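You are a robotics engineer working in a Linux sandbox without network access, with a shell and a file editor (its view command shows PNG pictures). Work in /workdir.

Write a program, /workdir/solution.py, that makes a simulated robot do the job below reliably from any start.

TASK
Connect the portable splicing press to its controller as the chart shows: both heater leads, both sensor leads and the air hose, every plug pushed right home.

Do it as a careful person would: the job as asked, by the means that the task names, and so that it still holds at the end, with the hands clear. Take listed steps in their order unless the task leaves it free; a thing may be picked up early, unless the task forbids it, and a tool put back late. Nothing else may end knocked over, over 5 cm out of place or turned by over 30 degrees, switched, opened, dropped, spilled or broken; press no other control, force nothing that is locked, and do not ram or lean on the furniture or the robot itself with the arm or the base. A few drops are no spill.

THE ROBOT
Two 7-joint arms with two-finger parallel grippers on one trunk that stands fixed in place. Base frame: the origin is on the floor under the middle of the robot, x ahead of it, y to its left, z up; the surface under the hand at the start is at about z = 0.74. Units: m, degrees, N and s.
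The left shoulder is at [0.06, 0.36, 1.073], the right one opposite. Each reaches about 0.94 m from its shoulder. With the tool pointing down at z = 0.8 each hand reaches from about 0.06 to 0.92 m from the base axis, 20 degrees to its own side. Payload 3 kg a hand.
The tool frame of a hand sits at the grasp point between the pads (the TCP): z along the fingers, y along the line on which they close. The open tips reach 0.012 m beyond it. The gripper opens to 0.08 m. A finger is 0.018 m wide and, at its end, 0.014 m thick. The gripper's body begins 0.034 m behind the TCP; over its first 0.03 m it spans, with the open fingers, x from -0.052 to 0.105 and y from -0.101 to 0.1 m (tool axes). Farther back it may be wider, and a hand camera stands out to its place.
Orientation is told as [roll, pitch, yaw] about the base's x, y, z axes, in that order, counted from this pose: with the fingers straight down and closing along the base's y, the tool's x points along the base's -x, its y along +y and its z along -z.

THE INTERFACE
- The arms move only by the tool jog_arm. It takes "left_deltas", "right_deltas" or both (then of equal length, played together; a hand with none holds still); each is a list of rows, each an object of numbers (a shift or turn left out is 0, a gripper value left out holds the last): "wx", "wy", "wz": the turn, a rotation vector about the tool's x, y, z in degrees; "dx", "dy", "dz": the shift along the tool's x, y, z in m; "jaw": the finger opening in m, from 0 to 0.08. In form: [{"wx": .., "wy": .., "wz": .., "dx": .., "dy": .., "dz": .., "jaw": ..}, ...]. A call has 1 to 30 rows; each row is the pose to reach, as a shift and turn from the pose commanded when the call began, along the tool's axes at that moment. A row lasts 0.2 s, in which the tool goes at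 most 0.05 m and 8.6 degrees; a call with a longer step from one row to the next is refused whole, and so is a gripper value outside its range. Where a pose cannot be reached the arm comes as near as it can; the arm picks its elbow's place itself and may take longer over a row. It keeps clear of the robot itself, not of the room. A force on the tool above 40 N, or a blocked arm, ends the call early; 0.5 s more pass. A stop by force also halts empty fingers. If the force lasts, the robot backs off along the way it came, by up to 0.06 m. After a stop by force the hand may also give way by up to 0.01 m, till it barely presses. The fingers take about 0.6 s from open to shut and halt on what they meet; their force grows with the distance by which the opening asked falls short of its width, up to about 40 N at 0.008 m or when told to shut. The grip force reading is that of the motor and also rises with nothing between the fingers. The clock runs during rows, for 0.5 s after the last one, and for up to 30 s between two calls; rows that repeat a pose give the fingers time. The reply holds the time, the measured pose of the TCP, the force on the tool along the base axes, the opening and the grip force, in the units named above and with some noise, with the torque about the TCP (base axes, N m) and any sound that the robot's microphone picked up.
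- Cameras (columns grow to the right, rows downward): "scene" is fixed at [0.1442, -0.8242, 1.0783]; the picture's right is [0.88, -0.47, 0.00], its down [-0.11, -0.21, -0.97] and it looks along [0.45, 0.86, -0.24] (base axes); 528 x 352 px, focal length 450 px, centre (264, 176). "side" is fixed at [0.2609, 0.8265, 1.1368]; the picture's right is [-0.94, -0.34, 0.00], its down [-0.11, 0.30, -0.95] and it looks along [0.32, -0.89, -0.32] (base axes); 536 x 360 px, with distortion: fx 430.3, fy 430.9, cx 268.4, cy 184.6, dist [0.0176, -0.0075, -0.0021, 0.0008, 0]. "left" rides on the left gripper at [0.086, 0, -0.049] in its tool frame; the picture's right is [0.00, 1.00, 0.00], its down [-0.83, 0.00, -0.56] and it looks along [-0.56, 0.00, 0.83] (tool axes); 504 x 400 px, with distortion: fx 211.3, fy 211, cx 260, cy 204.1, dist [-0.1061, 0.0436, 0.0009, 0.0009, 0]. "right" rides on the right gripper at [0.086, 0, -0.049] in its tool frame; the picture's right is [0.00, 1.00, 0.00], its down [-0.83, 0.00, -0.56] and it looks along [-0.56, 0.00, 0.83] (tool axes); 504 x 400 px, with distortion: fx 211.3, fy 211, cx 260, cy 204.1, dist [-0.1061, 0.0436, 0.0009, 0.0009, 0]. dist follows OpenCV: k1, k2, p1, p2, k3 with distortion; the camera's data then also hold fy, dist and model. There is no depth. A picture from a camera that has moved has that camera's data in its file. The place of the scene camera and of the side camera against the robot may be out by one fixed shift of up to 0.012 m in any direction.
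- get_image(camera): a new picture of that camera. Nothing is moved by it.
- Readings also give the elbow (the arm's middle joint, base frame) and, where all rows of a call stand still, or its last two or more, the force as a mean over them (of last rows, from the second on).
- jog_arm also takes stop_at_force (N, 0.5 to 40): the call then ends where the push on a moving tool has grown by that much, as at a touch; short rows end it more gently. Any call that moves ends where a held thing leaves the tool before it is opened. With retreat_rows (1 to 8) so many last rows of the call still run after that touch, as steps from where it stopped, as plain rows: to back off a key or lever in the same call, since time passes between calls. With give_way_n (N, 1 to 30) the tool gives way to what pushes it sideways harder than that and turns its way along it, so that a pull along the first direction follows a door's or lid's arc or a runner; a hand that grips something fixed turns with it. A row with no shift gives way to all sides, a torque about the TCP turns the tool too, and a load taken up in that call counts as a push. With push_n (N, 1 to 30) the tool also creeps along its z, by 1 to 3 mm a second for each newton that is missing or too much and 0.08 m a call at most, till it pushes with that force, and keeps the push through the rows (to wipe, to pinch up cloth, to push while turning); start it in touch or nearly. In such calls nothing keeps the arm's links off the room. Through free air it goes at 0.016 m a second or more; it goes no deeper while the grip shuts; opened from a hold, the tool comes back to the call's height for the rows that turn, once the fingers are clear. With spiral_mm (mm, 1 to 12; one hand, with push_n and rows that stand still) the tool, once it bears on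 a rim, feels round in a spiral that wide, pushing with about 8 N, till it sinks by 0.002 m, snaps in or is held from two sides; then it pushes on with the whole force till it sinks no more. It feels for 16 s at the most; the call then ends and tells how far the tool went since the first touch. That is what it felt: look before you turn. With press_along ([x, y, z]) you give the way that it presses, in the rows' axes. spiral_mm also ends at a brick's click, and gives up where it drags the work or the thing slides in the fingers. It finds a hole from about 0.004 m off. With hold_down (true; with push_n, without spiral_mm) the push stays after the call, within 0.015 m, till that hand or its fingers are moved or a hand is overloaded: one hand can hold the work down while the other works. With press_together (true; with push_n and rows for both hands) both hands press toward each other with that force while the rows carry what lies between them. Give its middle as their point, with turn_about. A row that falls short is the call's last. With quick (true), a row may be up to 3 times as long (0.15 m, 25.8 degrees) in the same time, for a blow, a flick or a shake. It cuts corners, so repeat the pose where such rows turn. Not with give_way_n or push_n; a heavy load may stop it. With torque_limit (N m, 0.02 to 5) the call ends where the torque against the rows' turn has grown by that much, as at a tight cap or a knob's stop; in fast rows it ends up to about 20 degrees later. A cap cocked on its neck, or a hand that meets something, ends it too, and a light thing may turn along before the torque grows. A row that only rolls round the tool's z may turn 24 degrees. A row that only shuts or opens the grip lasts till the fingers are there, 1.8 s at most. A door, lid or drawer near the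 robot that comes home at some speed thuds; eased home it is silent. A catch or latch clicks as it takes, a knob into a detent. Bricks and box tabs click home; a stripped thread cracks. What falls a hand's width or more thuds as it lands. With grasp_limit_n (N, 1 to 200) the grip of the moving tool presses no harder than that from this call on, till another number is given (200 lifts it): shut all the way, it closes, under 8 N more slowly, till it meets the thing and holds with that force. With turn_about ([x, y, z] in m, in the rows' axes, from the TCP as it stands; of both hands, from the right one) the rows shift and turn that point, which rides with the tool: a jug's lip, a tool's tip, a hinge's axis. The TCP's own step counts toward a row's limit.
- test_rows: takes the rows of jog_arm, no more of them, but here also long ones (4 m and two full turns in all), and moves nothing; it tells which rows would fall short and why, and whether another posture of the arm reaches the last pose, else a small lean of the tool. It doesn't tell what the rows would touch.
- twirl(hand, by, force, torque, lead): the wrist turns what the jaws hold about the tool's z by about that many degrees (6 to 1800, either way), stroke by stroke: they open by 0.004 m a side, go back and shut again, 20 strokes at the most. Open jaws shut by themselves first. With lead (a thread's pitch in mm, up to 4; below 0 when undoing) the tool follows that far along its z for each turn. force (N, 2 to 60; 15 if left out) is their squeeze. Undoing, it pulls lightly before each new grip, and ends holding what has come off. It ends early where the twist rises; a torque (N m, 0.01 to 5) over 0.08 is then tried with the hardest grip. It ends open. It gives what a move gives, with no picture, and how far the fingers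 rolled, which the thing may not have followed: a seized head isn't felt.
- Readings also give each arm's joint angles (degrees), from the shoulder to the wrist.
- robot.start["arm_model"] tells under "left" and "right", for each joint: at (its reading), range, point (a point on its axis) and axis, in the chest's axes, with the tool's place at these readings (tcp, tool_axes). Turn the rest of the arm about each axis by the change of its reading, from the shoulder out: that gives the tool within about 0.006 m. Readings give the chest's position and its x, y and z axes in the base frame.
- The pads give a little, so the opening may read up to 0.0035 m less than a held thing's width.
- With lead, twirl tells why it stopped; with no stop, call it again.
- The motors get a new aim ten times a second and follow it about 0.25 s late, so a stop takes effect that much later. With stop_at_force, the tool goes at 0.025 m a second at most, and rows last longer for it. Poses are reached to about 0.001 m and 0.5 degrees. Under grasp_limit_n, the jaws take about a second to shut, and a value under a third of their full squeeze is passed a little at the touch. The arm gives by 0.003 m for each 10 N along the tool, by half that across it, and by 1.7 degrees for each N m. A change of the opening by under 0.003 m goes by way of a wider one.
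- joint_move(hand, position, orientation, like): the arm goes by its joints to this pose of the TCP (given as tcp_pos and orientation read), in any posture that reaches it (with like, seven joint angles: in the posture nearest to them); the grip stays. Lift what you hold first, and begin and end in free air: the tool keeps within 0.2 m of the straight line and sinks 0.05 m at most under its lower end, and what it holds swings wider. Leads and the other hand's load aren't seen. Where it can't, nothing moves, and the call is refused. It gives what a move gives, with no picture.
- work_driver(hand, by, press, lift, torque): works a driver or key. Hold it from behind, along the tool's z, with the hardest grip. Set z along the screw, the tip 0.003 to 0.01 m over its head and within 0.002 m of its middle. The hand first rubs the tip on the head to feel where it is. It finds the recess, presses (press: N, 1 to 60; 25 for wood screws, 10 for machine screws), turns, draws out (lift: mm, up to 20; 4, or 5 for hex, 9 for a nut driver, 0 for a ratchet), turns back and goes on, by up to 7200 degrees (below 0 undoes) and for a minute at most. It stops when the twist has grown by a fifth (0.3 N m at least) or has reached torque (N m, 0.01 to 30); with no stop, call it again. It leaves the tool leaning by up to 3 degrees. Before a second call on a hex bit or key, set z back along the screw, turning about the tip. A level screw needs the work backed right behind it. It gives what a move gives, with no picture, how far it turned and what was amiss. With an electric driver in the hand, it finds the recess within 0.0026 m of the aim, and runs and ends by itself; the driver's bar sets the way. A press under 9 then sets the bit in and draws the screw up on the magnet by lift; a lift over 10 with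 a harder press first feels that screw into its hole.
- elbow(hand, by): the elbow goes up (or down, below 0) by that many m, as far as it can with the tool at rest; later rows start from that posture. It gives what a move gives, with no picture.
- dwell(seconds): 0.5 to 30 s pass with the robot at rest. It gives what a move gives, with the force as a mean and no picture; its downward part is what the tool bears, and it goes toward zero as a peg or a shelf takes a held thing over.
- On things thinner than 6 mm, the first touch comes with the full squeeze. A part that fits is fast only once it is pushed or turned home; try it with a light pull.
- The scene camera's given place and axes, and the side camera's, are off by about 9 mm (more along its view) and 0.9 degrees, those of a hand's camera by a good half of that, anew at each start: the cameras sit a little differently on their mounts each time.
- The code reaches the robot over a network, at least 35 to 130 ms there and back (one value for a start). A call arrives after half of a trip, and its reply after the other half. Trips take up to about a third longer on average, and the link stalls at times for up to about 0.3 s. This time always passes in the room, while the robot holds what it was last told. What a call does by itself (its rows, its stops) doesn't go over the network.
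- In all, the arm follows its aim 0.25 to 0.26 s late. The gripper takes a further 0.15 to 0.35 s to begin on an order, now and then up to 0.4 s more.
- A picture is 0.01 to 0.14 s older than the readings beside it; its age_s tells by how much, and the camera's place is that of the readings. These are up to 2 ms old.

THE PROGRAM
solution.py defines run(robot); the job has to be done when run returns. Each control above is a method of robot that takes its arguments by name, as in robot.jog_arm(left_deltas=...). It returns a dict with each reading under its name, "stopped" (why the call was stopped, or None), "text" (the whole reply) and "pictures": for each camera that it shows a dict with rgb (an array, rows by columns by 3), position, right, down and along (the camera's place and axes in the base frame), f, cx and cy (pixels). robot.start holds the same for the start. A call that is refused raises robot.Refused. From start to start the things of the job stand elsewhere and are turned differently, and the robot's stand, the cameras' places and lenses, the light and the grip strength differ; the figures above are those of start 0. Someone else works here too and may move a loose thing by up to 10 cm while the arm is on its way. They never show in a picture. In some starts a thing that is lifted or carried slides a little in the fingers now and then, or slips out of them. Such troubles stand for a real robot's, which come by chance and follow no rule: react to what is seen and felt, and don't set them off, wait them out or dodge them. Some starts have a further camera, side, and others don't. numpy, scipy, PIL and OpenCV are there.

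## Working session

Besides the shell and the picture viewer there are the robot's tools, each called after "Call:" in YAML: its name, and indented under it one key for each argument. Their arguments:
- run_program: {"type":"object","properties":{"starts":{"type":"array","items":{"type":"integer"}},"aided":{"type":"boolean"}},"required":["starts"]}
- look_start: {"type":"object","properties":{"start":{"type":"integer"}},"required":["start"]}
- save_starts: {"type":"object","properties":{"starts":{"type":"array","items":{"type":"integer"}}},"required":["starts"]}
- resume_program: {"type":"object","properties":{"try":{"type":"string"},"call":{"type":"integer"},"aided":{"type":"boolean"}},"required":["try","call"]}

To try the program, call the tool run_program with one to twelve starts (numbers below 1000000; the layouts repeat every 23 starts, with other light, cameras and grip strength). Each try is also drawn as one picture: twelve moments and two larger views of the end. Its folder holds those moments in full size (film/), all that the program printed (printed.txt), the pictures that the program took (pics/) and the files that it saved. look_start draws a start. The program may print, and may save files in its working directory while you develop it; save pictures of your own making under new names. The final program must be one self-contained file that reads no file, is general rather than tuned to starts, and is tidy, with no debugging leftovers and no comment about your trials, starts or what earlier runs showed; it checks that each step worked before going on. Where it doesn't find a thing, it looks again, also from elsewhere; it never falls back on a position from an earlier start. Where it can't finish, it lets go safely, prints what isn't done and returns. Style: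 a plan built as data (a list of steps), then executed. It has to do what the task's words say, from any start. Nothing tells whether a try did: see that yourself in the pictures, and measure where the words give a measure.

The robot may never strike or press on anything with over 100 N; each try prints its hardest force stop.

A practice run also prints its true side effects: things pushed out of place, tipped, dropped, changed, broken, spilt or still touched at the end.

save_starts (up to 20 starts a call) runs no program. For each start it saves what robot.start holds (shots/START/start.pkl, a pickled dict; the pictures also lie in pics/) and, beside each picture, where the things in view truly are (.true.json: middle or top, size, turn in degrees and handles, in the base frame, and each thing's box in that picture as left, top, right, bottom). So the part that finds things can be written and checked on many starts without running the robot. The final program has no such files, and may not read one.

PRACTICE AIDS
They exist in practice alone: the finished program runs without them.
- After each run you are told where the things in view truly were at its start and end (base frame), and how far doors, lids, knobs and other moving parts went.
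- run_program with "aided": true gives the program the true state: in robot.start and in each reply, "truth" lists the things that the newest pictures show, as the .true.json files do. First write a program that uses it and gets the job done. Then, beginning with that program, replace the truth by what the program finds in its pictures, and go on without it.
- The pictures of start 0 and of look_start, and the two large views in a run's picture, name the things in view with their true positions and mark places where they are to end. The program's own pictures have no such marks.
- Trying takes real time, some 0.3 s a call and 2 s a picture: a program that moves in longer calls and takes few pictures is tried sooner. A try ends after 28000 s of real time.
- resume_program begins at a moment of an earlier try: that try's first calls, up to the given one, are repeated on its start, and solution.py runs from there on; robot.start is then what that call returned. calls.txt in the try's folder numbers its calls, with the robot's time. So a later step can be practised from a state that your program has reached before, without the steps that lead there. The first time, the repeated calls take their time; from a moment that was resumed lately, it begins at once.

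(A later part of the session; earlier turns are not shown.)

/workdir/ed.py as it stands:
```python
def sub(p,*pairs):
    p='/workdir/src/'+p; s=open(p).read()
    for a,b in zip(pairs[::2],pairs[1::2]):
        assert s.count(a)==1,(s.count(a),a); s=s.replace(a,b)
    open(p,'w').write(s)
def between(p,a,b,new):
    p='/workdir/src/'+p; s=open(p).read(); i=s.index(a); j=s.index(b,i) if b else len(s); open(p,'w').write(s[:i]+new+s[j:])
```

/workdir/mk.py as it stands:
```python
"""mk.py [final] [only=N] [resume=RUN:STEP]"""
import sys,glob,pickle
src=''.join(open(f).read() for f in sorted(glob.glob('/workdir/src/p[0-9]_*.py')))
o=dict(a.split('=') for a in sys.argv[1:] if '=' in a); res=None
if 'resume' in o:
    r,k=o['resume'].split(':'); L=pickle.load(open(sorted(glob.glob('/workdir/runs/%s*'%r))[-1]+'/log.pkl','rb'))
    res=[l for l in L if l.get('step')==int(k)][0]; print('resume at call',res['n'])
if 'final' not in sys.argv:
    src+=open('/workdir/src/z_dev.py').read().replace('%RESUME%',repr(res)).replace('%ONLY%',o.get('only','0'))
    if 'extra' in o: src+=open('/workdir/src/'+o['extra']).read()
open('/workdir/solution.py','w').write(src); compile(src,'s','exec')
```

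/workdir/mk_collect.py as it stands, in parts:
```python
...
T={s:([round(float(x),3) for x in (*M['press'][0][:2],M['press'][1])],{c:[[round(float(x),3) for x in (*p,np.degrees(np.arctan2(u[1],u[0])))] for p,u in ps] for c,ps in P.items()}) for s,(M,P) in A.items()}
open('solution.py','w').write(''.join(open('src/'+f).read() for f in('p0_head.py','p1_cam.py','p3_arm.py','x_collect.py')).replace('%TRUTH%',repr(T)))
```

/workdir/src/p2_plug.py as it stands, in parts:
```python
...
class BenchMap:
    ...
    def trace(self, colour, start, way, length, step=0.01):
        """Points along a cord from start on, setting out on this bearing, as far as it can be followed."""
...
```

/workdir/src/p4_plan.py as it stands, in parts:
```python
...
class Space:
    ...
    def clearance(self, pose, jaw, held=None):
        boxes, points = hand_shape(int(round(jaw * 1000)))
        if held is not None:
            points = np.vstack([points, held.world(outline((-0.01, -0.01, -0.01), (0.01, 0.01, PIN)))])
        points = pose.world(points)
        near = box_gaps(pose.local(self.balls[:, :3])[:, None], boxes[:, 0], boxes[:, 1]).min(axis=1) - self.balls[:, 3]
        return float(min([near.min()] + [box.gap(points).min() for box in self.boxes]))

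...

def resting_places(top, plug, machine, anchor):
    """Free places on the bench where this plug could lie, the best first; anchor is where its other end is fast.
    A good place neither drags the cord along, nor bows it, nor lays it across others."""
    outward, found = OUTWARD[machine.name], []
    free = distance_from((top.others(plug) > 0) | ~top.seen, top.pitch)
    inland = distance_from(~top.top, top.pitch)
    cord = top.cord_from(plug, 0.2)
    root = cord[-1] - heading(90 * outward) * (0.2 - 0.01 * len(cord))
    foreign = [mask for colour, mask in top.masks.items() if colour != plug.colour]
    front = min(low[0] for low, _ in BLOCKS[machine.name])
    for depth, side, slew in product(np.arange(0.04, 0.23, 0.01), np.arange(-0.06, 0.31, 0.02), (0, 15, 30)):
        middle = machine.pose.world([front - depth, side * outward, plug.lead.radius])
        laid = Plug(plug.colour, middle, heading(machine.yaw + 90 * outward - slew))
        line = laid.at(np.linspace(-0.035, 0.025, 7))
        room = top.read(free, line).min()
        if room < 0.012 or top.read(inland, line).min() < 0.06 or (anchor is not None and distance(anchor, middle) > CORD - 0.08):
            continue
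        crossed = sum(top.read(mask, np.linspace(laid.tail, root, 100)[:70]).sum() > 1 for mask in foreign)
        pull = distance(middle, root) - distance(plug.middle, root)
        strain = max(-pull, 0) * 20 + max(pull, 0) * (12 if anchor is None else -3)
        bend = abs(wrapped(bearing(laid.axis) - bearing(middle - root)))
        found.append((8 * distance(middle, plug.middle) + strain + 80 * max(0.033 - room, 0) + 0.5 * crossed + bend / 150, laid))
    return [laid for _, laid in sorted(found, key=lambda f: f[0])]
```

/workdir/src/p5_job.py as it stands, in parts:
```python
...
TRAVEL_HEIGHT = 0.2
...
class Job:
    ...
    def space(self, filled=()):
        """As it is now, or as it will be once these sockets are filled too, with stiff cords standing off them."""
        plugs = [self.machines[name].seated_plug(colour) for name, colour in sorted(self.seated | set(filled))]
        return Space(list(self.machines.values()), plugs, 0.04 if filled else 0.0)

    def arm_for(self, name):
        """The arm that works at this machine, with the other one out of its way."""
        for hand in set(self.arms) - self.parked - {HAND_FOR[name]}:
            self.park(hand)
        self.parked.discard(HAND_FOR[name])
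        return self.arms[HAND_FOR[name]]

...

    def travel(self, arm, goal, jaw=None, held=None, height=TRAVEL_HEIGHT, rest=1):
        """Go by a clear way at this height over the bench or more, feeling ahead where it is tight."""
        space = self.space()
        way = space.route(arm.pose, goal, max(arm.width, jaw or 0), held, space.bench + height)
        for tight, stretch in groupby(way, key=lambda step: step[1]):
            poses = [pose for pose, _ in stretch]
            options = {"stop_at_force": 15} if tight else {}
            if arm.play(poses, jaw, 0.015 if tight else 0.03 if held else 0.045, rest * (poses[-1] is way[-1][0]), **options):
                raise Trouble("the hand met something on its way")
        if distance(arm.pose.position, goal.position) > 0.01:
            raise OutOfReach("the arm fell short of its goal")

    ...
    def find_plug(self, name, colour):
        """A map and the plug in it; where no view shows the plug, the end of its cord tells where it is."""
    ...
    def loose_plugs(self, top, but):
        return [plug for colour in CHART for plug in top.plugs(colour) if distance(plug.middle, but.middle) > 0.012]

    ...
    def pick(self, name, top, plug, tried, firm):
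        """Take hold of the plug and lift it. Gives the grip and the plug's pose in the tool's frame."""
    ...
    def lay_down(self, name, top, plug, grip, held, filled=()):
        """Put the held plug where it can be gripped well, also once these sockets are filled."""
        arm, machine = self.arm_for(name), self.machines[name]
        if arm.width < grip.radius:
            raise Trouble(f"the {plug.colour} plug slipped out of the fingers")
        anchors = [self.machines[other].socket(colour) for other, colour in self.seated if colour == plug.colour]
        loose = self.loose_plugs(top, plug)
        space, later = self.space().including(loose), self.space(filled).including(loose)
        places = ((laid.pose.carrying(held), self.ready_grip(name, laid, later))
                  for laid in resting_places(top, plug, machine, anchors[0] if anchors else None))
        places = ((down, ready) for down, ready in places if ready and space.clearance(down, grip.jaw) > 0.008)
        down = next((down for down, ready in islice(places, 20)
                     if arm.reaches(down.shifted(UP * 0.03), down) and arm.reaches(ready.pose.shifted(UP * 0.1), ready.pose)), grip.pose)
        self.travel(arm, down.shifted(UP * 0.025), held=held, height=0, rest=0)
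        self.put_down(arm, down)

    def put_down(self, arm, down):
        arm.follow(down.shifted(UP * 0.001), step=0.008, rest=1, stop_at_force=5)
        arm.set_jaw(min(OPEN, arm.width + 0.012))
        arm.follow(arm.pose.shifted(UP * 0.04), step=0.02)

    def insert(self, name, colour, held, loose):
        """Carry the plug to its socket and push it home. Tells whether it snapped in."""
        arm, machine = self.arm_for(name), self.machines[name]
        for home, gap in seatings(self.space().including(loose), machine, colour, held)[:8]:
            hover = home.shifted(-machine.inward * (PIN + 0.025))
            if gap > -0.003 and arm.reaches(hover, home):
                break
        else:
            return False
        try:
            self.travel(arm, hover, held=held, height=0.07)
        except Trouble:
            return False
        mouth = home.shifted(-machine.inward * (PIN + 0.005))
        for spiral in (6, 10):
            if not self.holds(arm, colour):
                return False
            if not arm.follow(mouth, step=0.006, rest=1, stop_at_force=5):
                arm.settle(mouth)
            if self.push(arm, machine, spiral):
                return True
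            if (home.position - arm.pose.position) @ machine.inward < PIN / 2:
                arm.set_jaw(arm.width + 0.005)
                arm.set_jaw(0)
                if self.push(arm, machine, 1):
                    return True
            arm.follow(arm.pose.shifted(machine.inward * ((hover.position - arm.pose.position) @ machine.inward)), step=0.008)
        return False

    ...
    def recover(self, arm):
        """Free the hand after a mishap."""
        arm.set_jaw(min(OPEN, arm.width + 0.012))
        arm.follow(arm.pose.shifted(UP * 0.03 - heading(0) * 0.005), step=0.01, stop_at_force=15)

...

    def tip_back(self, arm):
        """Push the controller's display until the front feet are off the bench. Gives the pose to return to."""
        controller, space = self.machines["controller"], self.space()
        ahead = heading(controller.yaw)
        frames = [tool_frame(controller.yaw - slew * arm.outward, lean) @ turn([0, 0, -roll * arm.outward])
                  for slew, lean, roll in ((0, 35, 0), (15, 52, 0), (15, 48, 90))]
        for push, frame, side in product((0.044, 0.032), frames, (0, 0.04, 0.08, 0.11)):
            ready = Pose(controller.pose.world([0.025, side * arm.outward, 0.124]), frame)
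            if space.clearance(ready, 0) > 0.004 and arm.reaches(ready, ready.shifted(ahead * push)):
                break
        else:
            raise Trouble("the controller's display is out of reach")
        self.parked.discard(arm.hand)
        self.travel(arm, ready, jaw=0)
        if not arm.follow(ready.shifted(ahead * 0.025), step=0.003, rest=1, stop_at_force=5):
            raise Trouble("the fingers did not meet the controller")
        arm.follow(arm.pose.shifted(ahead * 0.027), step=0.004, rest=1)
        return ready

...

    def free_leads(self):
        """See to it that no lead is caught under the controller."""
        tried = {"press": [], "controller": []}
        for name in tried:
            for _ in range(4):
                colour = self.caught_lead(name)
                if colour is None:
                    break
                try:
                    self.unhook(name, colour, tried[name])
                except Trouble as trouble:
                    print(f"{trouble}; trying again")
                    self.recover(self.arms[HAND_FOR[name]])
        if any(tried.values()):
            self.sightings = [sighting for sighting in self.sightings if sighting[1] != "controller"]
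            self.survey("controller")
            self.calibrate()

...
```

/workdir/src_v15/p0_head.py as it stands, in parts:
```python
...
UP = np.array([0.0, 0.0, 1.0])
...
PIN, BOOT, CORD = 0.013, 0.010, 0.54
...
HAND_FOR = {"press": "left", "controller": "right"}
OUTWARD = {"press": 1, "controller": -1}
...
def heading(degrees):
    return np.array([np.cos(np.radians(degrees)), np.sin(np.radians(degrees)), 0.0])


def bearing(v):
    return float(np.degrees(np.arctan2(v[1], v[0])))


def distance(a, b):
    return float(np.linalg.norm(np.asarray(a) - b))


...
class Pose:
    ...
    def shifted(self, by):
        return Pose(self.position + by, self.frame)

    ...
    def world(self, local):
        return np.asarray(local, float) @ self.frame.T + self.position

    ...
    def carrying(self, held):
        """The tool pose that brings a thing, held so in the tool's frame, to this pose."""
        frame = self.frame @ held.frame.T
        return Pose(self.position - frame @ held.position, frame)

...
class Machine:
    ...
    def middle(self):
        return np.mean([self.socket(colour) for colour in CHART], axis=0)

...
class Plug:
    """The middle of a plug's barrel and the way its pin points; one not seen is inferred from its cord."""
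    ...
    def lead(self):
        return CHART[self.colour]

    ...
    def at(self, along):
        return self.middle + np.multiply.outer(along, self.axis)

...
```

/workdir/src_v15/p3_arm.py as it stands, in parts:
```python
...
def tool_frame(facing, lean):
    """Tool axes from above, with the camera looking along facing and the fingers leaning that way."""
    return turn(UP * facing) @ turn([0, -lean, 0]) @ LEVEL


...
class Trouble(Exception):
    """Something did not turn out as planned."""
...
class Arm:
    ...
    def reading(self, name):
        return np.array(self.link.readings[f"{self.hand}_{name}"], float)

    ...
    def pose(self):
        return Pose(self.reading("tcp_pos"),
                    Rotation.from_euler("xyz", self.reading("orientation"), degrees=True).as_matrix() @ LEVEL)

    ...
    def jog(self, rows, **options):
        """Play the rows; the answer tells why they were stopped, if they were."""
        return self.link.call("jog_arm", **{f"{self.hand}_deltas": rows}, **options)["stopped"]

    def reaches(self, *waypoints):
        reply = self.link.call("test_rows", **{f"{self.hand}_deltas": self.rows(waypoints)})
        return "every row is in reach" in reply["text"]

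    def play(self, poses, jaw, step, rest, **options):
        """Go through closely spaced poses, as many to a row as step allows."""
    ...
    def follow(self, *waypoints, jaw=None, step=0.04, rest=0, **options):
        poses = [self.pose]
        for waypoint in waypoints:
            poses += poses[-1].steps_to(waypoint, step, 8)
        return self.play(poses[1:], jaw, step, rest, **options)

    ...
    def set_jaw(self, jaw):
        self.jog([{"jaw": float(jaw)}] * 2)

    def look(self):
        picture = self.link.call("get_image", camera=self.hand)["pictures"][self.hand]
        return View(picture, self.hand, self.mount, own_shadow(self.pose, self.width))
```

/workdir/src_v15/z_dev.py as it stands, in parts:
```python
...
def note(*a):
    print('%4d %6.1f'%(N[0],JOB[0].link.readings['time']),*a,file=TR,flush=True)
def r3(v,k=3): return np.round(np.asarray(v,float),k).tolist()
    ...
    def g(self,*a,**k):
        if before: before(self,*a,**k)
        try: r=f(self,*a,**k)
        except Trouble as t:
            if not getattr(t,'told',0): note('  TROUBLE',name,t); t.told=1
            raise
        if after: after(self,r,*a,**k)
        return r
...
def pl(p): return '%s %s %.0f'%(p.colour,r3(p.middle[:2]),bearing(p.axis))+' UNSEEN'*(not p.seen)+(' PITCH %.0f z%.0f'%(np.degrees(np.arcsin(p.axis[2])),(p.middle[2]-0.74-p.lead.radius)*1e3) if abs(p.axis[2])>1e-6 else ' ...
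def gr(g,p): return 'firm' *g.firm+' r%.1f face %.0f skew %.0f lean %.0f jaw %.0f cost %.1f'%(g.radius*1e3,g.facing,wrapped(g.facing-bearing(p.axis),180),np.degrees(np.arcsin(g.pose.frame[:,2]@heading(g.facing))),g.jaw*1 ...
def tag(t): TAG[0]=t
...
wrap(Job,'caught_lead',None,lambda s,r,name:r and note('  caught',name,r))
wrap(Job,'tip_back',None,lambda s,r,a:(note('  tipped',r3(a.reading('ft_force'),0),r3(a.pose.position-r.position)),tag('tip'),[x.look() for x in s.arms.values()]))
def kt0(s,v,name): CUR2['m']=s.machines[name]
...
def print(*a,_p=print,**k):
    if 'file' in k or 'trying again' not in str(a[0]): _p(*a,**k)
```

```bash
cd /workdir; python - <<'E'
from ed import *
between('p5_job.py','    def tip_back(self, arm):','    def free_leads(self):','''    def stance(self, arm):
        """The pose from which this hand can push the controller's display, if it reaches that far."""
        controller = self.machines["controller"]
        stances = (Pose(controller.pose.world([0.025, side * arm.outward, 0.124]), tool_frame(controller.yaw, 35))
                   for side in (0, 0.04, 0.08))
        return next((ready for ready in stances if self.space().clearance(ready, 0) > 0.004
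                     and arm.reaches(ready, ready.shifted(heading(controller.yaw) * 0.044))), None)

    def tip_back(self, arm, ready):
        """Push the controller's display until the front feet are off the bench."""
        ahead = heading(self.machines["controller"].yaw)
        self.parked.discard(arm.hand)
        self.travel(arm, ready, jaw=0)
        if not arm.follow(ready.shifted(ahead * 0.025), step=0.003, rest=1, stop_at_force=5):
            raise Trouble("the fingers did not meet the controller")
        arm.follow(arm.pose.shifted(ahead * 0.027), step=0.004, rest=1)

    def sweep_round(self, arm, corner, more):
        """The hand's way round the controller's corner to the front."""
        yaw, span = self.machines["controller"].yaw, max(distance(corner[:2], arm.pose.position[:2]), 0.11)
        first = np.clip(abs(bearing(arm.pose.position - corner) - yaw), 90, 140)
        return [Pose(corner + (span + longer) * heading(yaw + arm.outward * angle), arm.pose.frame)
                for angle, longer in zip(np.linspace(first, 150, 5), np.linspace(0, more, 5))]

    def draw_through(self, arm, corner, more, colour, held):
        """The left hand's way along the press until the lead's far end is past the controller's corner."""
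        way = heading(bearing(self.machines["press"].pose.world([-0.19, 0.25, 0]) - corner))
        last = Plug(colour, corner + (CORD + 0.19 + more) * way, way).pose.carrying(held)
        return [arm.pose, arm.pose.shifted(heading(180) * 0.05), last]

    def unhook(self, name, colour, tried):
        """Bring the lead out from behind the foot on this hand's side while the other hand tips the controller back."""
        corner = self.machines["controller"].pose.world([-0.048, 0.14 * OUTWARD[name], 0.04])
        puller = name if self.stance(self.arms["left"]) else "press"
        helper = self.arms["right" if puller == "press" else "left"]
        ready = self.stance(helper)
        if ready is None:
            raise Trouble("the controller's display is out of reach")
        grip, held = self.pick(puller, *self.find_plug(puller, colour), tried, False)
        arm, more = self.arm_for(puller), 0.015 * len(tried)
        way = self.sweep_round(arm, corner, more) if puller == name else self.draw_through(arm, corner, more, colour, held)
        self.travel(arm, way[0], held=held, height=0, feel=6)
        try:
            self.tip_back(helper, ready)
            arm.follow(*way[1:], step=0.01, rest=1, stop_at_force=10)
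        finally:
            helper.follow(ready, step=0.003, rest=1)
        self.put_down(arm, arm.pose.shifted(UP * (grip.pose.position[2] - arm.pose.position[2])))

''')
sub('p5_job.py','''                    self.recover(self.arms[HAND_FOR[name]])
''','''                    for hand in set(self.arms) - self.parked:
                        self.recover(self.arms[hand])
''',
'''    def travel(self, arm, goal, jaw=None, held=None, height=TRAVEL_HEIGHT, rest=1):
        """Go by a clear way at this height over the bench or more, feeling ahead where it is tight."""''',
'''    def travel(self, arm, goal, jaw=None, held=None, height=TRAVEL_HEIGHT, rest=1, feel=None):
        """Go by a clear way at this height over the bench or more, feeling ahead where it is tight,
        or all along if feel gives the force to stop at."""''',
'''options = {"stop_at_force": 15} if tight else {}
            if arm.play(poses, jaw, 0.015 if tight else 0.03 if held else 0.045,''','''options = {"stop_at_force": feel or 15} if tight or feel else {}
            if arm.play(poses, jaw, 0.015 if tight else 0.045,''',
'''self.travel(arm, hover, held=held, height=0.07)''','''self.travel(arm, hover, held=held, height=0.07, feel=12)''',
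'''        self.travel(arm, down.shifted(UP * 0.025), held=held, height=0, rest=0)''','''        self.travel(arm, down.shifted(UP * 0.025), held=held, height=0, rest=0, feel=6)''',
'''                  for laid in resting_places(top, plug, machine, anchors[0] if anchors else None))''','''                  for laid in resting_places(top, plug, machine, anchors[0] if anchors else None, trailing))''',
'''        loose = self.loose_plugs(top, plug)
        space, later''','''        loose, trailing = self.loose_plugs(top, plug), distance(grip.pose.position, plug.middle) * grip.on_cord
        space, later''')
sub('p4_plan.py','def resting_places(top, plug, machine, anchor):','def resting_places(top, plug, machine, anchor, trailing):',
'''anchor is where its other end is fast.
''','''anchor is where its other end is fast,
    trailing how far it hangs from the hand.
''','product(np.arange(0.04, 0.23, 0.01),','product(np.arange(min(0.04 + 0.6 * trailing, 0.15), 0.23, 0.01),')
sub('p3_arm.py','''        self.jog([{"jaw": float(jaw)}] * 2)
''','''        if self.jog([{"jaw": float(jaw)}] * 2):
            self.jog([{"jaw": float(jaw)}] * 2)
''')
sub('z_dev.py',"lambda s,r,a:(note('  tipped',r3(a.reading('ft_force'),0),r3(a.pose.position-r.position)),tag('tip'),[x.look() for x in s.arms.values()]))","lambda s,_,a,r:note('  tipped',a.hand,r3(a.reading('ft_force'),0),r3(a.pose.position-r.position)))",
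"' r%.1f face","' r%.1f t%.0f face","%(g.radius*1e3,g.facing,","%(g.radius*1e3,g.tips*1e3,g.facing,")
E
grep -n "tilted" src/p5_job.py; python - <<'E'
import glob,re
for f in sorted(glob.glob('/workdir/runs/01[1-6]*/trace.txt')):
    for l in open(f):
        m=re.search(r'grip (\w+) .*PITCH (-?\d+) z(-?\d+).*cost [\d.]+ (.*)',l)
        if m: print(f[14:17]+':'+f.split('start')[1][:2],m[1][:3],m[2],m[3],m[4].replace(' ',''),end='; ')
E
```

```text
169:            tilted = fit_plug([near, side], from_above, flat=False)
170:            if abs(tilted.axis[2]) > 0.07 or tilted.middle[2] > from_above.middle[2] + 0.002:
171:                return near, tilted
013:61 blu 7 1 [(98,2)]; 014:61 blu 8 1 []; 015:25 yel 4 0 [(90,0)]; 015:25 blu 6 1 [(90,0)]; 015:28 bla 7 -4 [(90,0)]; 015:41 yel -27 -3 [(90,0)]; 015:49 blu 4 -1 [(90,0)]; 015:61 blu 7 1 [(98,2)]; 015:62 blu -7 1 [(83,1)]; 015:62 blu -7 1 [(84,1)]; 015:62 blu -4 1 [(85,1)]; 015:62 red 5 1 [(95,2)]; 015:62 blu -5 1 [(86,1)]; 015:62 blu -8 1 [(82,2)]; 
```

```bash
cd /workdir; python - <<'E'
from ed import *
sub('p5_job.py','''        try:
            self.tip_back(helper, ready)
            arm.follow(*way[1:], step=0.01, rest=1, stop_at_force=10)
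        finally:
            helper.follow(ready, step=0.003, rest=1)
''','''        self.tip_back(helper, ready)
        arm.follow(*way[1:], step=0.01, rest=1, stop_at_force=10)
        helper.follow(ready, step=0.003, rest=1)
''','''            if abs(tilted.axis[2]) > 0.07 or tilted.middle[2] > from_above.middle[2] + 0.002:
''','''            slope, rise = abs(tilted.axis[2]), tilted.middle[2] - from_above.middle[2]
            if (slope > 0.07 or rise > 0.002) and rise > slope * plug.lead.barrel / 2 - 0.0012:
''')
E
python mk.py
```

```text
(no output)
```

Call:
run_program:
  starts: [23,32,45,61,62,27,29,53,31,33,34,59]
  aided: true

```text
start 23: the program ran to its end; ended at 652 s after 411 calls; force stops 0; side effects: none; picture: runs/017_start23/film.png
truly, at the start (base frame, m): red heater lead middle [0.647, 0.095, 0.749]; red heater plug middle [0.655, 0.388, 0.75], turned 7.0 degrees; red heater plug middle [0.579, -0.192, 0.75], turned 163.0 degrees; black heater lead middle [0.499, 0.056, 0.745]; black heater plug middle [0.488, 0.353, 0.75], turned 2.0 degrees; black heater plug middle [0.508, -0.24, 0.75], turned -173.0 degrees; blue air hose middle [0.618, -0.013, 0.744]; blue air plug middle [0.602, 0.276, 0.748], turned -8.0 degrees; blue air plug middle [0.633, -0.302, 0.748], turned -6.0 degrees; green sensor lead middle [0.501, -0.137, 0.743]; green sensor plug middle [0.445, 0.151, 0.747], turned 11.0 degrees; green sensor plug middle [0.557, -0.425, 0.747], turned -169.0 degrees; yellow sensor lead middle [0.588, -0.138, 0.743]; yellow sensor plug middle [0.536, 0.151, 0.747], turned 10.0 degrees; yellow sensor plug middle [0.638, -0.426, 0.747], turned -170.0 degrees; portable splicing press middle [0.74, 0.147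, 0.824], turned -100.0 degrees
truly, at the end (base frame, m): red heater lead middle [0.525, 0.115, 0.77]; red heater plug middle [0.684, 0.263, 0.84], turned -99.0 degrees; red heater plug middle [0.501, -0.155, 0.75], turned 162.0 degrees; black heater lead middle [0.517, 0.026, 0.758]; black heater plug middle [0.675, 0.214, 0.785], turned -97.0 degrees; black heater plug middle [0.484, -0.261, 0.75], turned -178.0 degrees; blue air hose middle [0.52, 0.043, 0.785]; blue air plug middle [0.668, 0.159, 0.88], turned 51.0 degrees; blue air plug middle [0.477, -0.2, 0.758], turned 154.0 degrees; green sensor lead middle [0.519, -0.071, 0.767]; green sensor plug middle [0.659, 0.105, 0.84], turned -4.0 degrees; green sensor plug middle [0.547, -0.34, 0.747], turned -157.0 degrees; yellow sensor lead middle [0.537, -0.099, 0.751]; yellow sensor plug middle [0.65, 0.056, 0.785], turned -101.0 degrees; yellow sensor plug middle [0.617, -0.357, 0.747], turned -152.0 degrees; press controller middle [0.739, -0.195, 0.806], turned -89.0 degrees
FAILED 9 the red plug would not go into the controller
seated 5 pops 0 real 2005

start 32: the program ran to its end; ended at 528 s after 368 calls; force stops 0; side effects: none; picture: runs/017_start32/film.png
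truly, at the start (base frame, m): red heater lead middle [0.671, 0.007, 0.744]; red heater plug middle [0.651, 0.303, 0.75], turned 4.0 degrees; red heater plug middle [0.691, -0.289, 0.75], turned -176.0 degrees; black heater lead middle [0.588, 0.019, 0.744]; black heater plug middle [0.56, 0.314, 0.75], turned 6.0 degrees; black heater plug middle [0.615, -0.276, 0.75], turned -175.0 degrees; blue air hose middle [0.742, -0.001, 0.744]; blue air plug middle [0.725, 0.292, 0.748], turned -177.0 degrees; blue air plug middle [0.759, -0.294, 0.748], turned -177.0 degrees; green sensor lead middle [0.558, -0.148, 0.743]; green sensor plug middle [0.541, 0.144, 0.747], turned 9.0 degrees; green sensor plug middle [0.556, -0.442, 0.747], turned 179.0 degrees; yellow sensor lead middle [0.649, -0.077, 0.743]; yellow sensor plug middle [0.62, 0.215, 0.747], turned 6.0 degrees; yellow sensor plug middle [0.676, -0.369, 0.747], turned -175.0 degrees; portable splicing press middle [0.819, 0.102, 0.824], turned -91.0 degrees
truly, at the end (base frame, m): red heater lead middle [0.73, 0.029, 0.809]; red heater plug middle [0.746, 0.208, 0.84], turned -90.0 degrees; red heater plug middle [0.865, -0.125, 0.818], turned 179.0 degrees; black heater lead middle [0.616, -0.061, 0.766]; black heater plug middle [0.745, 0.158, 0.785], turned -91.0 degrees; black heater plug middle [0.623, -0.345, 0.75], turned -158.0 degrees; blue air hose middle [0.712, -0.017, 0.794]; blue air plug middle [0.746, 0.103, 0.88], turned 88.0 degrees; blue air plug middle [0.792, -0.242, 0.748], turned 176.0 degrees; green sensor lead middle [0.604, -0.15, 0.766]; green sensor plug middle [0.745, 0.048, 0.84], turned -90.0 degrees; green sensor plug middle [0.552, -0.431, 0.747], turned 180.0 degrees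; yellow sensor lead middle [0.642, -0.148, 0.753]; yellow sensor plug middle [0.744, -0.002, 0.785], turned -89.0 degrees; yellow sensor plug middle [0.675, -0.418, 0.747], turned 176.0 degrees; press controller middle [0.873, -0.231, 0.806], turned -98.0 degrees
FAILED 10 the black plug would not go into the controller
seated 6 pops 0 real 1121

start 45: the program ran to its end; ended at 909 s after 563 calls; force stops 0; side effects: none; picture: runs/017_start45/film.png
truly, at the start (base frame, m): red heater lead middle [0.684, 0.065, 0.745]; red heater plug middle [0.685, 0.361, 0.75], turned -180.0 degrees; red heater plug middle [0.692, -0.231, 0.75], turned 1.0 degrees; black heater lead middle [0.598, 0.01, 0.744]; black heater plug middle [0.598, 0.306, 0.75], turned 0.0 degrees; black heater plug middle [0.597, -0.287, 0.75], turned -180.0 degrees; blue air hose middle [0.762, -0.11, 0.744]; blue air plug middle [0.728, 0.182, 0.748], turned -174.0 degrees; blue air plug middle [0.795, -0.401, 0.748], turned -174.0 degrees; green sensor lead middle [0.561, -0.071, 0.743]; green sensor plug middle [0.54, 0.222, 0.747], turned 4.0 degrees; green sensor plug middle [0.581, -0.363, 0.747], turned -176.0 degrees; yellow sensor lead middle [0.68, 0.016, 0.743]; yellow sensor plug middle [0.72, 0.307, 0.747], turned -6.0 degrees; yellow sensor plug middle [0.644, -0.275, 0.747], turned 172.0 degrees; portable splicing press middle [0.835, 0.151, 0.824], turned -91.0 degrees
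truly, at the end (base frame, m): red heater lead middle [0.714, 0.09, 0.823]; red heater plug middle [0.761, 0.257, 0.84], turned -89.0 degrees; red heater plug middle [0.837, -0.073, 0.818], turned 142.0 degrees; black heater lead middle [0.741, 0.039, 0.843]; black heater plug middle [0.76, 0.207, 0.785], turned -83.0 degrees; black heater plug middle [0.84, -0.125, 0.818], turned -159.0 degrees; blue air hose middle [0.746, -0.001, 0.839]; blue air plug middle [0.762, 0.152, 0.88], turned -77.0 degrees; blue air plug middle [0.845, -0.176, 0.815], turned 110.0 degrees; green sensor lead middle [0.748, -0.058, 0.804]; green sensor plug middle [0.762, 0.097, 0.84], turned 67.0 degrees; green sensor plug middle [0.849, -0.228, 0.815], turned 158.0 degrees; yellow sensor lead middle [0.746, -0.107, 0.794]; yellow sensor plug middle [0.761, 0.048, 0.785], turned 83.0 degrees; yellow sensor plug middle [0.854, -0.28, 0.815], turned 172.0 degrees
seated 10 pops 0 real 2610

start 61: the program ran to its end; ended at 899 s after 537 calls; force stops 0; side effects: none; picture: runs/017_start61/film.png
truly, at the start (base frame, m): red heater lead middle [0.583, 0.105, 0.744]; red heater plug middle [0.592, 0.402, 0.75], turned -2.0 degrees; red heater plug middle [0.574, -0.191, 0.75], turned 178.0 degrees; black heater lead middle [0.505, 0.117, 0.745]; black heater plug middle [0.515, 0.413, 0.75], turned 179.0 degrees; black heater plug middle [0.512, -0.18, 0.75], turned 3.0 degrees; blue air hose middle [0.676, -0.037, 0.744]; blue air plug middle [0.614, 0.25, 0.748], turned -168.0 degrees; blue air plug middle [0.736, -0.324, 0.75], turned 75.0 degrees; green sensor lead middle [0.532, -0.069, 0.743]; green sensor plug middle [0.519, 0.222, 0.747],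 turned -6.0 degrees; green sensor plug middle [0.548, -0.36, 0.747], turned -177.0 degrees; yellow sensor lead middle [0.54, 0.024, 0.744]; yellow sensor plug middle [0.539, 0.316, 0.747], turned -178.0 degrees; yellow sensor plug middle [0.53, -0.267, 0.747], turned -3.0 degrees; press controller middle [0.748, -0.136, 0.806], turned -94.0 degrees
truly, at the end (base frame, m): red heater lead middle [0.63, 0.141, 0.818]; red heater plug middle [0.677, 0.323, 0.84], turned -86.0 degrees; red heater plug middle [0.734, -0.03, 0.818], turned 146.0 degrees; black heater lead middle [0.643, 0.092, 0.83]; black heater plug middle [0.679, 0.273, 0.785], turned -85.0 degrees; black heater plug middle [0.731, -0.082, 0.818], turned 156.0 degrees; blue air hose middle [0.655, 0.057, 0.837]; blue air plug middle [0.684, 0.218, 0.88], turned 91.0 degrees; blue air plug middle [0.727, -0.134, 0.815], turned 131.0 degrees; green sensor lead middle [0.647, 0.002, 0.8]; green sensor plug middle [0.687, 0.163, 0.84], turned 56.0 degrees; green sensor plug middle [0.723, -0.185, 0.815], turned 162.0 degrees; yellow sensor lead middle [0.639, -0.042, 0.791]; yellow sensor plug middle [0.689, 0.113, 0.785], turned 92.0 degrees; yellow sensor plug middle [0.719, -0.237, 0.815], turned 174.0 degrees
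seated 10 pops 0 real 2505

start 62: the program ran to its end; ended at 311 s after 244 calls; force stops 0; side effects: none; picture: runs/017_start62/film.png
truly, at the start (base frame, m): red heater lead middle [0.617, 0.055, 0.747]; red heater plug middle [0.627, 0.351, 0.75], turned -2.0 degrees; red heater plug middle [0.569, -0.235, 0.75], turned 162.0 degrees; black heater lead middle [0.595, -0.074, 0.745]; black heater plug middle [0.547, 0.219, 0.75], turned -171.0 degrees; black heater plug middle [0.64, -0.367, 0.75], turned 6.0 degrees; blue air hose middle [0.73, -0.123, 0.744]; blue air plug middle [0.669, 0.164, 0.748], turned -168.0 degrees; blue air plug middle [0.791, -0.41, 0.748], turned -168.0 degrees; green sensor lead middle [0.481, 0.039, 0.743]; green sensor plug middle [0.48, 0.332, 0.747], turned 0.0 degrees; green sensor plug middle [0.482, -0.255, 0.747], turned -180.0 degrees; yellow sensor lead middle [0.589, -0.074, 0.743]; yellow sensor plug middle [0.584, 0.219, 0.747], turned 1.0 degrees; yellow sensor plug middle [0.593, -0.368, 0.747], turned -179.0 degrees; portable splicing press middle [0.818, 0.196, 0.824], turned -78.0 degrees
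truly, at the end (base frame, m): red heater lead middle [0.618, 0.055, 0.746]; red heater plug middle [0.629, 0.351, 0.75], turned 178.0 degrees; red heater plug middle [0.573, -0.236, 0.75], turned -19.0 degrees; black heater lead middle [0.595, -0.074, 0.745]; black heater plug middle [0.547, 0.219, 0.75], turned -171.0 degrees; black heater plug middle [0.64, -0.367, 0.75], turned 6.0 degrees; blue air hose middle [0.585, 0.184, 0.748]; blue air plug middle [0.497, 0.464, 0.748], turned -162.0 degrees; blue air plug middle [0.675, -0.095, 0.748], turned 18.0 degrees; green sensor lead middle [0.481, 0.039, 0.743]; green sensor plug middle [0.48, 0.332, 0.747], turned 0.0 degrees; green sensor plug middle [0.482, -0.255, 0.747], turned -180.0 degrees; yellow sensor lead middle [0.589, -0.074, 0.743]; yellow sensor plug middle [0.584, 0.219, 0.747], turned -180.0 degrees; yellow sensor plug middle [0.593, -0.368, 0.747], turned -179.0 degrees; portable splicing press middle [0.818, 0.196, 0.824], turned -78.0 degrees
FAILED 4 the yellow plug would not go into the press
seated 0 pops 0 real 590

start 27: the program ran to its end; ended at 930 s after 573 calls; force stops 0; side effects: none; picture: runs/017_start27/film.png
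truly, at the start (base frame, m): red heater lead middle [0.708, 0.141, 0.746]; red heater plug middle [0.698, 0.435, 0.75], turned -1.0 degrees; red heater plug middle [0.672, -0.146, 0.75], turned 163.0 degrees; black heater lead middle [0.585, 0.086, 0.745]; black heater plug middle [0.604, 0.382, 0.75], turned -5.0 degrees; black heater plug middle [0.595, -0.21, 0.75], turned -171.0 degrees; blue air hose middle [0.721, -0.001, 0.747]; blue air plug middle [0.712, 0.291, 0.748], turned -170.0 degrees; blue air plug middle [0.684, -0.291, 0.748], turned -13.0 degrees; green sensor lead middle [0.597, 0.195, 0.743]; green sensor plug middle [0.575, 0.483, 0.747], turned -176.0 degrees; green sensor plug middle [0.62, -0.093, 0.747], turned -8.0 degrees; yellow sensor lead middle [0.673, 0.023, 0.743]; yellow sensor plug middle [0.621, 0.308, 0.747], turned 5.0 degrees; yellow sensor plug middle [0.731, -0.261, 0.747], turned 178.0 degrees; portable splicing press middle [0.833, 0.244, 0.824], turned -97.0 degrees
truly, at the end (base frame, m): red heater lead middle [0.712, 0.192, 0.822]; red heater plug middle [0.772, 0.357, 0.84], turned -99.0 degrees; red heater plug middle [0.811, 0.01, 0.818], turned 12.0 degrees; black heater lead middle [0.72, 0.14, 0.829]; black heater plug middle [0.765, 0.308, 0.785], turned 82.0 degrees; black heater plug middle [0.815, -0.041, 0.818], turned -171.0 degrees; blue air hose middle [0.747, 0.093, 0.841]; blue air plug middle [0.761, 0.253, 0.879], turned -95.0 degrees; blue air plug middle [0.819, -0.093, 0.815], turned 54.0 degrees; green sensor lead middle [0.728, 0.034, 0.809]; green sensor plug middle [0.754, 0.199, 0.84], turned -84.0 degrees; green sensor plug middle [0.823, -0.145, 0.815], turned 169.0 degrees; yellow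 sensor lead middle [0.763, 0.015, 0.869]; yellow sensor plug middle [0.748, 0.149, 0.785], turned -89.0 degrees; yellow sensor plug middle [0.827, -0.197, 0.815], turned 22.0 degrees
seated 10 pops 0 real 2697

start 29: the program ran to its end; ended at 748 s after 454 calls; force stops 1, the hardest at 40 N; side effects: none; picture: runs/017_start29/film.png
truly, at the start (base frame, m): red heater lead middle [0.627, 0.051, 0.745]; red heater plug middle [0.628, 0.347, 0.75], turned -180.0 degrees; red heater plug middle [0.63, -0.246, 0.75], turned 1.0 degrees; black heater lead middle [0.533, 0.055, 0.746]; black heater plug middle [0.512, 0.35, 0.75], turned -177.0 degrees; black heater plug middle [0.604, -0.23, 0.75], turned 20.0 degrees; blue air hose middle [0.68, -0.065, 0.744]; blue air plug middle [0.656, 0.228, 0.748], turned -175.0 degrees; blue air plug middle [0.704, -0.357, 0.748], turned -176.0 degrees; green sensor lead middle [0.489, -0.015, 0.743]; green sensor plug middle [0.489, 0.279, 0.747], turned 0.0 degrees; green sensor plug middle [0.488, -0.308, 0.747], turned 180.0 degrees; yellow sensor lead middle [0.556, -0.044, 0.743]; yellow sensor plug middle [0.584, 0.248, 0.747], turned -5.0 degrees; yellow sensor plug middle [0.527, -0.336, 0.747], turned 0.0 degrees; portable splicing press middle [0.804, 0.141, 0.824], turned -89.0 degrees
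truly, at the end (base frame, m): red heater lead middle [0.67, 0.07, 0.829]; red heater plug middle [0.727, 0.244, 0.84], turned -87.0 degrees; red heater plug middle [0.782, -0.093, 0.818], turned 154.0 degrees; black heater lead middle [0.692, 0.022, 0.844]; black heater plug middle [0.728, 0.194, 0.785], turned -84.0 degrees; black heater plug middle [0.785, -0.145, 0.818], turned -160.0 degrees; blue air hose middle [0.693, -0.018, 0.838]; blue air plug middle [0.731, 0.139, 0.879], turned -71.0 degrees; blue air plug middle [0.789, -0.197, 0.815], turned 112.0 degrees; green sensor lead middle [0.688, -0.071, 0.812]; green sensor plug middle [0.733, 0.085, 0.84], turned -88.0 degrees; green sensor plug middle [0.792, -0.249, 0.815], turned 139.0 degrees; yellow sensor lead middle [0.704, -0.091, 0.823]; yellow sensor plug middle [0.734, 0.035, 0.785], turned -83.0 degrees; yellow sensor plug middle [0.796, -0.301, 0.815], turned -44.0 degrees
seated 10 pops 0 real 2103

start 53: the program ran to its end; ended at 700 s after 438 calls; force stops 1, the hardest at 40 N; side effects: none; picture: runs/017_start53/film.png
truly, at the start (base frame, m): red heater lead middle [0.7, -0.077, 0.745]; red heater plug middle [0.682, 0.216, 0.75], turned -6.0 degrees; red heater plug middle [0.73, -0.369, 0.75], turned -179.0 degrees; black heater lead middle [0.604, -0.063, 0.744]; black heater plug middle [0.606, 0.234, 0.75], turned -1.0 degrees; black heater plug middle [0.6, -0.359, 0.75], turned 179.0 degrees; blue air hose middle [0.714, 0.003, 0.744]; blue air plug middle [0.728, 0.297, 0.748], turned 179.0 degrees; blue air plug middle [0.692, -0.289, 0.748], turned 179.0 degrees; green sensor lead middle [0.569, -0.14, 0.743]; green sensor plug middle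 [0.568, 0.153, 0.747], turned 0.0 degrees; green sensor plug middle [0.57, -0.434, 0.747], turned -180.0 degrees; yellow sensor lead middle [0.642, -0.03, 0.743]; yellow sensor plug middle [0.642, 0.263, 0.747], turned 0.0 degrees; yellow sensor plug middle [0.642, -0.324, 0.747], turned 180.0 degrees; portable splicing press middle [0.853, 0.172, 0.824], turned -76.0 degrees
truly, at the end (base frame, m): red heater lead middle [0.717, 0.079, 0.825]; red heater plug middle [0.754, 0.256, 0.84], turned -74.0 degrees; red heater plug middle [0.829, -0.071, 0.818], turned 135.0 degrees; black heater lead middle [0.744, 0.03, 0.84]; black heater plug middle [0.766, 0.207, 0.785], turned -71.0 degrees; black heater plug middle [0.829, -0.123, 0.818], turned 164.0 degrees; blue air hose middle [0.735, 0.001, 0.83]; blue air plug middle [0.782, 0.155, 0.88], turned 42.0 degrees; blue air plug middle [0.828, -0.175, 0.815], turned 135.0 degrees; green sensor lead middle [0.739, -0.053, 0.806]; green sensor plug middle [0.795, 0.102, 0.84], turned 102.0 degrees; green sensor plug middle [0.828, -0.227, 0.815], turned 167.0 degrees; yellow sensor lead middle [0.759, -0.068, 0.812]; yellow sensor plug middle [0.807, 0.053, 0.785], turned 100.0 degrees; yellow sensor plug middle [0.828, -0.279, 0.815], turned -80.0 degrees
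seated 10 pops 0 real 2133

start 31: the program ran to its end; ended at 1008 s after 663 calls; force stops 0; side effects: none; picture: runs/017_start31/film.png
truly, at the start (base frame, m): red heater lead middle [0.625, 0.111, 0.744]; red heater plug middle [0.654, 0.406, 0.75], turned -6.0 degrees; red heater plug middle [0.596, -0.184, 0.75], turned 174.0 degrees; black heater lead middle [0.542, 0.001, 0.745]; black heater plug middle [0.5, 0.294, 0.75], turned -173.0 degrees; black heater plug middle [0.59, -0.291, 0.75], turned 9.0 degrees; blue air hose middle [0.631, -0.083, 0.744]; blue air plug middle [0.664, 0.208, 0.748], turned 173.0 degrees; blue air plug middle [0.597, -0.375, 0.748], turned 173.0 degrees; green sensor lead middle [0.441, 0.022, 0.743]; green sensor plug middle [0.426, 0.315, 0.747], turned 3.0 degrees; green sensor plug middle [0.456, -0.271, 0.747], turned -177.0 degrees; yellow sensor lead middle [0.546, -0.091, 0.743]; yellow sensor plug middle [0.53, 0.2, 0.747], turned -168.0 degrees; yellow sensor plug middle [0.558, -0.383, 0.747], turned -178.0 degrees; portable splicing press middle [0.764, 0.137, 0.824], turned -91.0 degrees
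truly, at the end (base frame, m): red heater lead middle [0.649, 0.075, 0.806]; red heater plug middle [0.69, 0.243, 0.84], turned -87.0 degrees; red heater plug middle [0.742, -0.096, 0.818], turned 153.0 degrees; black heater lead middle [0.65, 0.02, 0.811]; black heater plug middle [0.69, 0.193, 0.785], turned -90.0 degrees; black heater plug middle [0.737, -0.148, 0.818], turned 131.0 degrees; blue air hose middle [0.646, -0.011, 0.83]; blue air plug middle [0.692, 0.138, 0.88], turned -86.0 degrees; blue air plug middle [0.734, -0.199, 0.816], turned 99.0 degrees; green sensor lead middle [0.651, -0.074, 0.804]; green sensor plug middle [0.691, 0.084, 0.84], turned 39.0 degrees; green sensor plug middle [0.729, -0.252, 0.815], turned 163.0 degrees; yellow sensor lead middle [0.528, -0.132, 0.753]; yellow sensor plug middle [0.69, 0.034, 0.785], turned 140.0 degrees; yellow sensor plug middle [0.53, -0.387, 0.747], turned 164.0 degrees; press controller middle [0.756, -0.202, 0.806], turned -95.0 degrees
FAILED 13 the yellow plug would not go into the controller
seated 9 pops 0 real 2796

start 33: the program ran to its end; ended at 757 s after 465 calls; force stops 0; side effects: none; picture: runs/017_start33/film.png
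truly, at the start (base frame, m): red heater lead middle [0.639, 0.081, 0.744]; red heater plug middle [0.642, 0.378, 0.75], turned -1.0 degrees; red heater plug middle [0.636, -0.215, 0.75], turned 179.0 degrees; black heater lead middle [0.557, 0.077, 0.744]; black heater plug middle [0.557, 0.373, 0.75], turned 0.0 degrees; black heater plug middle [0.556, -0.22, 0.75], turned 180.0 degrees; blue air hose middle [0.696, 0.072, 0.744]; blue air plug middle [0.712, 0.365, 0.748], turned 177.0 degrees; blue air plug middle [0.68, -0.221, 0.748], turned 177.0 degrees; green sensor lead middle [0.501, 0.073, 0.743]; green sensor plug middle [0.514, 0.366, 0.747], turned -2.0 degrees; green sensor plug middle [0.488, -0.22, 0.747], turned 177.0 degrees; yellow sensor lead middle [0.595, 0.088, 0.743]; yellow sensor plug middle [0.601, 0.381, 0.747], turned -1.0 degrees; yellow sensor plug middle [0.59, -0.206, 0.747], turned 179.0 degrees; press controller middle [0.797, -0.07, 0.806], turned -96.0 degrees
truly, at the end (base frame, m): red heater lead middle [0.696, 0.195, 0.81]; red heater plug middle [0.757, 0.355, 0.84], turned -81.0 degrees; red heater plug middle [0.785, 0.036, 0.818], turned 130.0 degrees; black heater lead middle [0.725, 0.143, 0.834]; black heater plug middle [0.761, 0.305, 0.785], turned -81.0 degrees; black heater plug middle [0.78, -0.015, 0.818], turned 166.0 degrees; blue air hose middle [0.72, 0.109, 0.833]; blue air plug middle [0.768, 0.251, 0.88], turned -81.0 degrees; blue air plug middle [0.775, -0.067, 0.815], turned 110.0 degrees; green sensor lead middle [0.706, 0.053, 0.805]; green sensor plug middle [0.772, 0.196, 0.84], turned -82.0 degrees; green sensor plug middle [0.77, -0.119, 0.815], turned 162.0 degrees; yellow sensor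 lead middle [0.697, 0.022, 0.792]; yellow sensor plug middle [0.776, 0.147, 0.785], turned -85.0 degrees; yellow sensor plug middle [0.765, -0.171, 0.815], turned 157.0 degrees
seated 10 pops 0 real 2122

start 34: the program ran to its end; ended at 659 s after 418 calls; force stops 0; side effects: sp upper heat lead is still touched; picture: runs/017_start34/film.png
truly, at the start (base frame, m): red heater lead middle [0.626, 0.043, 0.744]; red heater plug middle [0.636, 0.34, 0.75], turned -2.0 degrees; red heater plug middle [0.617, -0.254, 0.75], turned -180.0 degrees; black heater lead middle [0.614, -0.096, 0.747]; black heater plug middle [0.548, 0.193, 0.75], turned -170.0 degrees; black heater plug middle [0.694, -0.382, 0.75], turned 16.0 degrees; blue air hose middle [0.681, -0.114, 0.745]; blue air plug middle [0.656, 0.174, 0.748], turned -162.0 degrees; blue air plug middle [0.626, -0.399, 0.748], turned -176.0 degrees; green sensor lead middle [0.515, 0.083, 0.743]; green sensor plug middle [0.541, 0.376, 0.747], turned -5.0 degrees; green sensor plug middle [0.49, -0.209, 0.747], turned 175.0 degrees; yellow sensor lead middle [0.58, -0.063, 0.743]; yellow sensor plug middle [0.604, 0.229, 0.747], turned -5.0 degrees; yellow sensor plug middle [0.557, -0.356, 0.747], turned 175.0 degrees; portable splicing press middle [0.808, 0.153, 0.824], turned -87.0 degrees
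truly, at the end (base frame, m): red heater lead middle [0.604, 0.05, 0.776]; red heater plug middle [0.726, 0.253, 0.84], turned -85.0 degrees; red heater plug middle [0.633, -0.225, 0.777], turned -125.0 degrees; black heater lead middle [0.636, -0.002, 0.755]; black heater plug middle [0.729, 0.203, 0.785], turned 93.0 degrees; black heater plug middle [0.727, -0.267, 0.75], turned 26.0 degrees; blue air hose middle [0.621, 0.039, 0.791]; blue air plug middle [0.736, 0.149, 0.88], turned 93.0 degrees; blue air plug middle [0.683, -0.204, 0.748], turned 10.0 degrees; green sensor lead middle [0.519, 0.007, 0.768]; green sensor plug middle [0.739, 0.094, 0.84], turned 41.0 degrees; green sensor plug middle [0.487, -0.219, 0.747], turned -154.0 degrees; yellow sensor lead middle [0.575, -0.118, 0.75]; yellow sensor plug middle [0.742, 0.044, 0.785], turned -85.0 degrees; yellow sensor plug middle [0.551, -0.393, 0.747], turned -180.0 degrees; press controller middle [0.825, -0.195, 0.806], turned -79.0 degrees
FAILED 9 the red plug would not go into the controller
seated 5 pops 0 real 1706

start 59: the program ran to its end; ended at 683 s after 393 calls; force stops 0; side effects: none; picture: runs/017_start59/film.png
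truly, at the start (base frame, m): red heater lead middle [0.731, 0.153, 0.746]; red heater plug middle [0.774, 0.447, 0.75], turned -9.0 degrees; red heater plug middle [0.674, -0.138, 0.75], turned 167.0 degrees; black heater lead middle [0.637, 0.106, 0.744]; black heater plug middle [0.659, 0.401, 0.75], turned -4.0 degrees; black heater plug middle [0.615, -0.19, 0.75], turned 176.0 degrees; blue air hose middle [0.724, 0.072, 0.744]; blue air plug middle [0.724, 0.361, 0.748], turned 163.0 degrees; blue air plug middle [0.732, -0.218, 0.748], turned -7.0 degrees; green sensor lead middle [0.555, 0.118, 0.743]; green sensor plug middle [0.571, 0.411, 0.747], turned -3.0 degrees; green sensor plug middle [0.538, -0.175, 0.747], turned 177.0 degrees; yellow sensor lead middle [0.598, -0.012, 0.743]; yellow sensor plug middle [0.621, 0.281, 0.747], turned -4.0 degrees; yellow sensor plug middle [0.575, -0.304, 0.747], turned 176.0 degrees; portable splicing press middle [0.83, 0.198, 0.824], turned -87.0 degrees
truly, at the end (base frame, m): red heater lead middle [0.713, 0.116, 0.817]; red heater plug middle [0.749, 0.299, 0.84], turned -76.0 degrees; red heater plug middle [0.821, -0.057, 0.818], turned 147.0 degrees; black heater lead middle [0.732, 0.065, 0.824]; black heater plug middle [0.751, 0.249, 0.785], turned -84.0 degrees; black heater plug middle [0.82, -0.109, 0.818], turned 163.0 degrees; blue air hose middle [0.733, 0.024, 0.841]; blue air plug middle [0.757, 0.194, 0.879], turned -63.0 degrees; blue air plug middle [0.817, -0.161, 0.815], turned 115.0 degrees; green sensor lead middle [0.737, -0.029, 0.806]; green sensor plug middle [0.76, 0.139, 0.84], turned -81.0 degrees; green sensor plug middle [0.814, -0.213, 0.815], turned 142.0 degrees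; yellow sensor lead middle [0.724, -0.072, 0.793]; yellow sensor plug middle [0.763, 0.089, 0.785], turned -88.0 degrees; yellow sensor plug middle [0.811, -0.265, 0.815], turned 160.0 degrees
seated 10 pops 0 real 1905
```

```bash
cd /workdir; python ts.py 017 600
```

```text
23 Py Pg Pk |109:Pb Lb Fb |154:Pr Lr Fr |197:Cr Cb Lr* Fr Fr x FAILED
27 |28:Py Cy Fy Pg |102:Pk Lb !miss Lb Fk |169:Pb Lb !miss Lb Fb Pr |263:Cr Lr* Fr |351:Ck Cy Lk Lk Fk |439:Cb Lb Ly Fb Cg Cy
29 Py |53:Pg Lg Fg Pk |129:Pb Lb Fb Pr |204:Cr Lr* Cr 40N@305 Fr Ck Cb Cg Cy
31 |28:Py Lb Cy Fy Pg Pk Pb Pr |199:Cr Lb Lr Fr Ck Cb Cg |349:Cy !short Fy x !short !lost* Cy? !miss Cy? !miss Ly Fy x FAILED
32 Py Pg Pk |101:Pb Lb Fb Pr Cr |206:Ck Lb !miss !lost !lost !room !room !lost !room !lost* FAILED
33 Py Pg Pk |108:Pb Lb Fb Pr |188:Cr Cb Cr !down Cr !down Cr !down Cr Lr Lr Fr Ck Cb Cg Cy
34 Py Pg |82:Pk Lb Lk Lk Fk Pb Pr |226:Cr Lr* Cr !down Cr Cr !down Cr* FAILED
45 |30:Py Lb Ly Fy Pg Pk |157:Pb Lb Fb Pr |236:Cr Lr* !miss Lr Fr |403:Ck Lk Fk |455:Cb Lb Fb Cg Cy
53 |27:Py Cy 40N@41 Fy Pg Pk |128:Pb Lb Fb Pr Cr Ck |260:Cb Cb Cb Ly Lb Fb Cg Cy
59 |28:Py Ly Fy Pg Pk |130:Pb Lb Fb |185:Pr Lr Fr |231:Cr Lb Fr Ck Cb Cg Cy
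61 HOOK Lb !met HOOK Lb |90:Py Cy Fy |141:Pg Lg Fg |191:Pk Lb Fk Pb |270:Pr Fr x Fr |341:Cr Lr Fr Ck |422:Cb Cb Fb Cg Cy
62 HOOK Lb |73:Py !lost* FAILED
```

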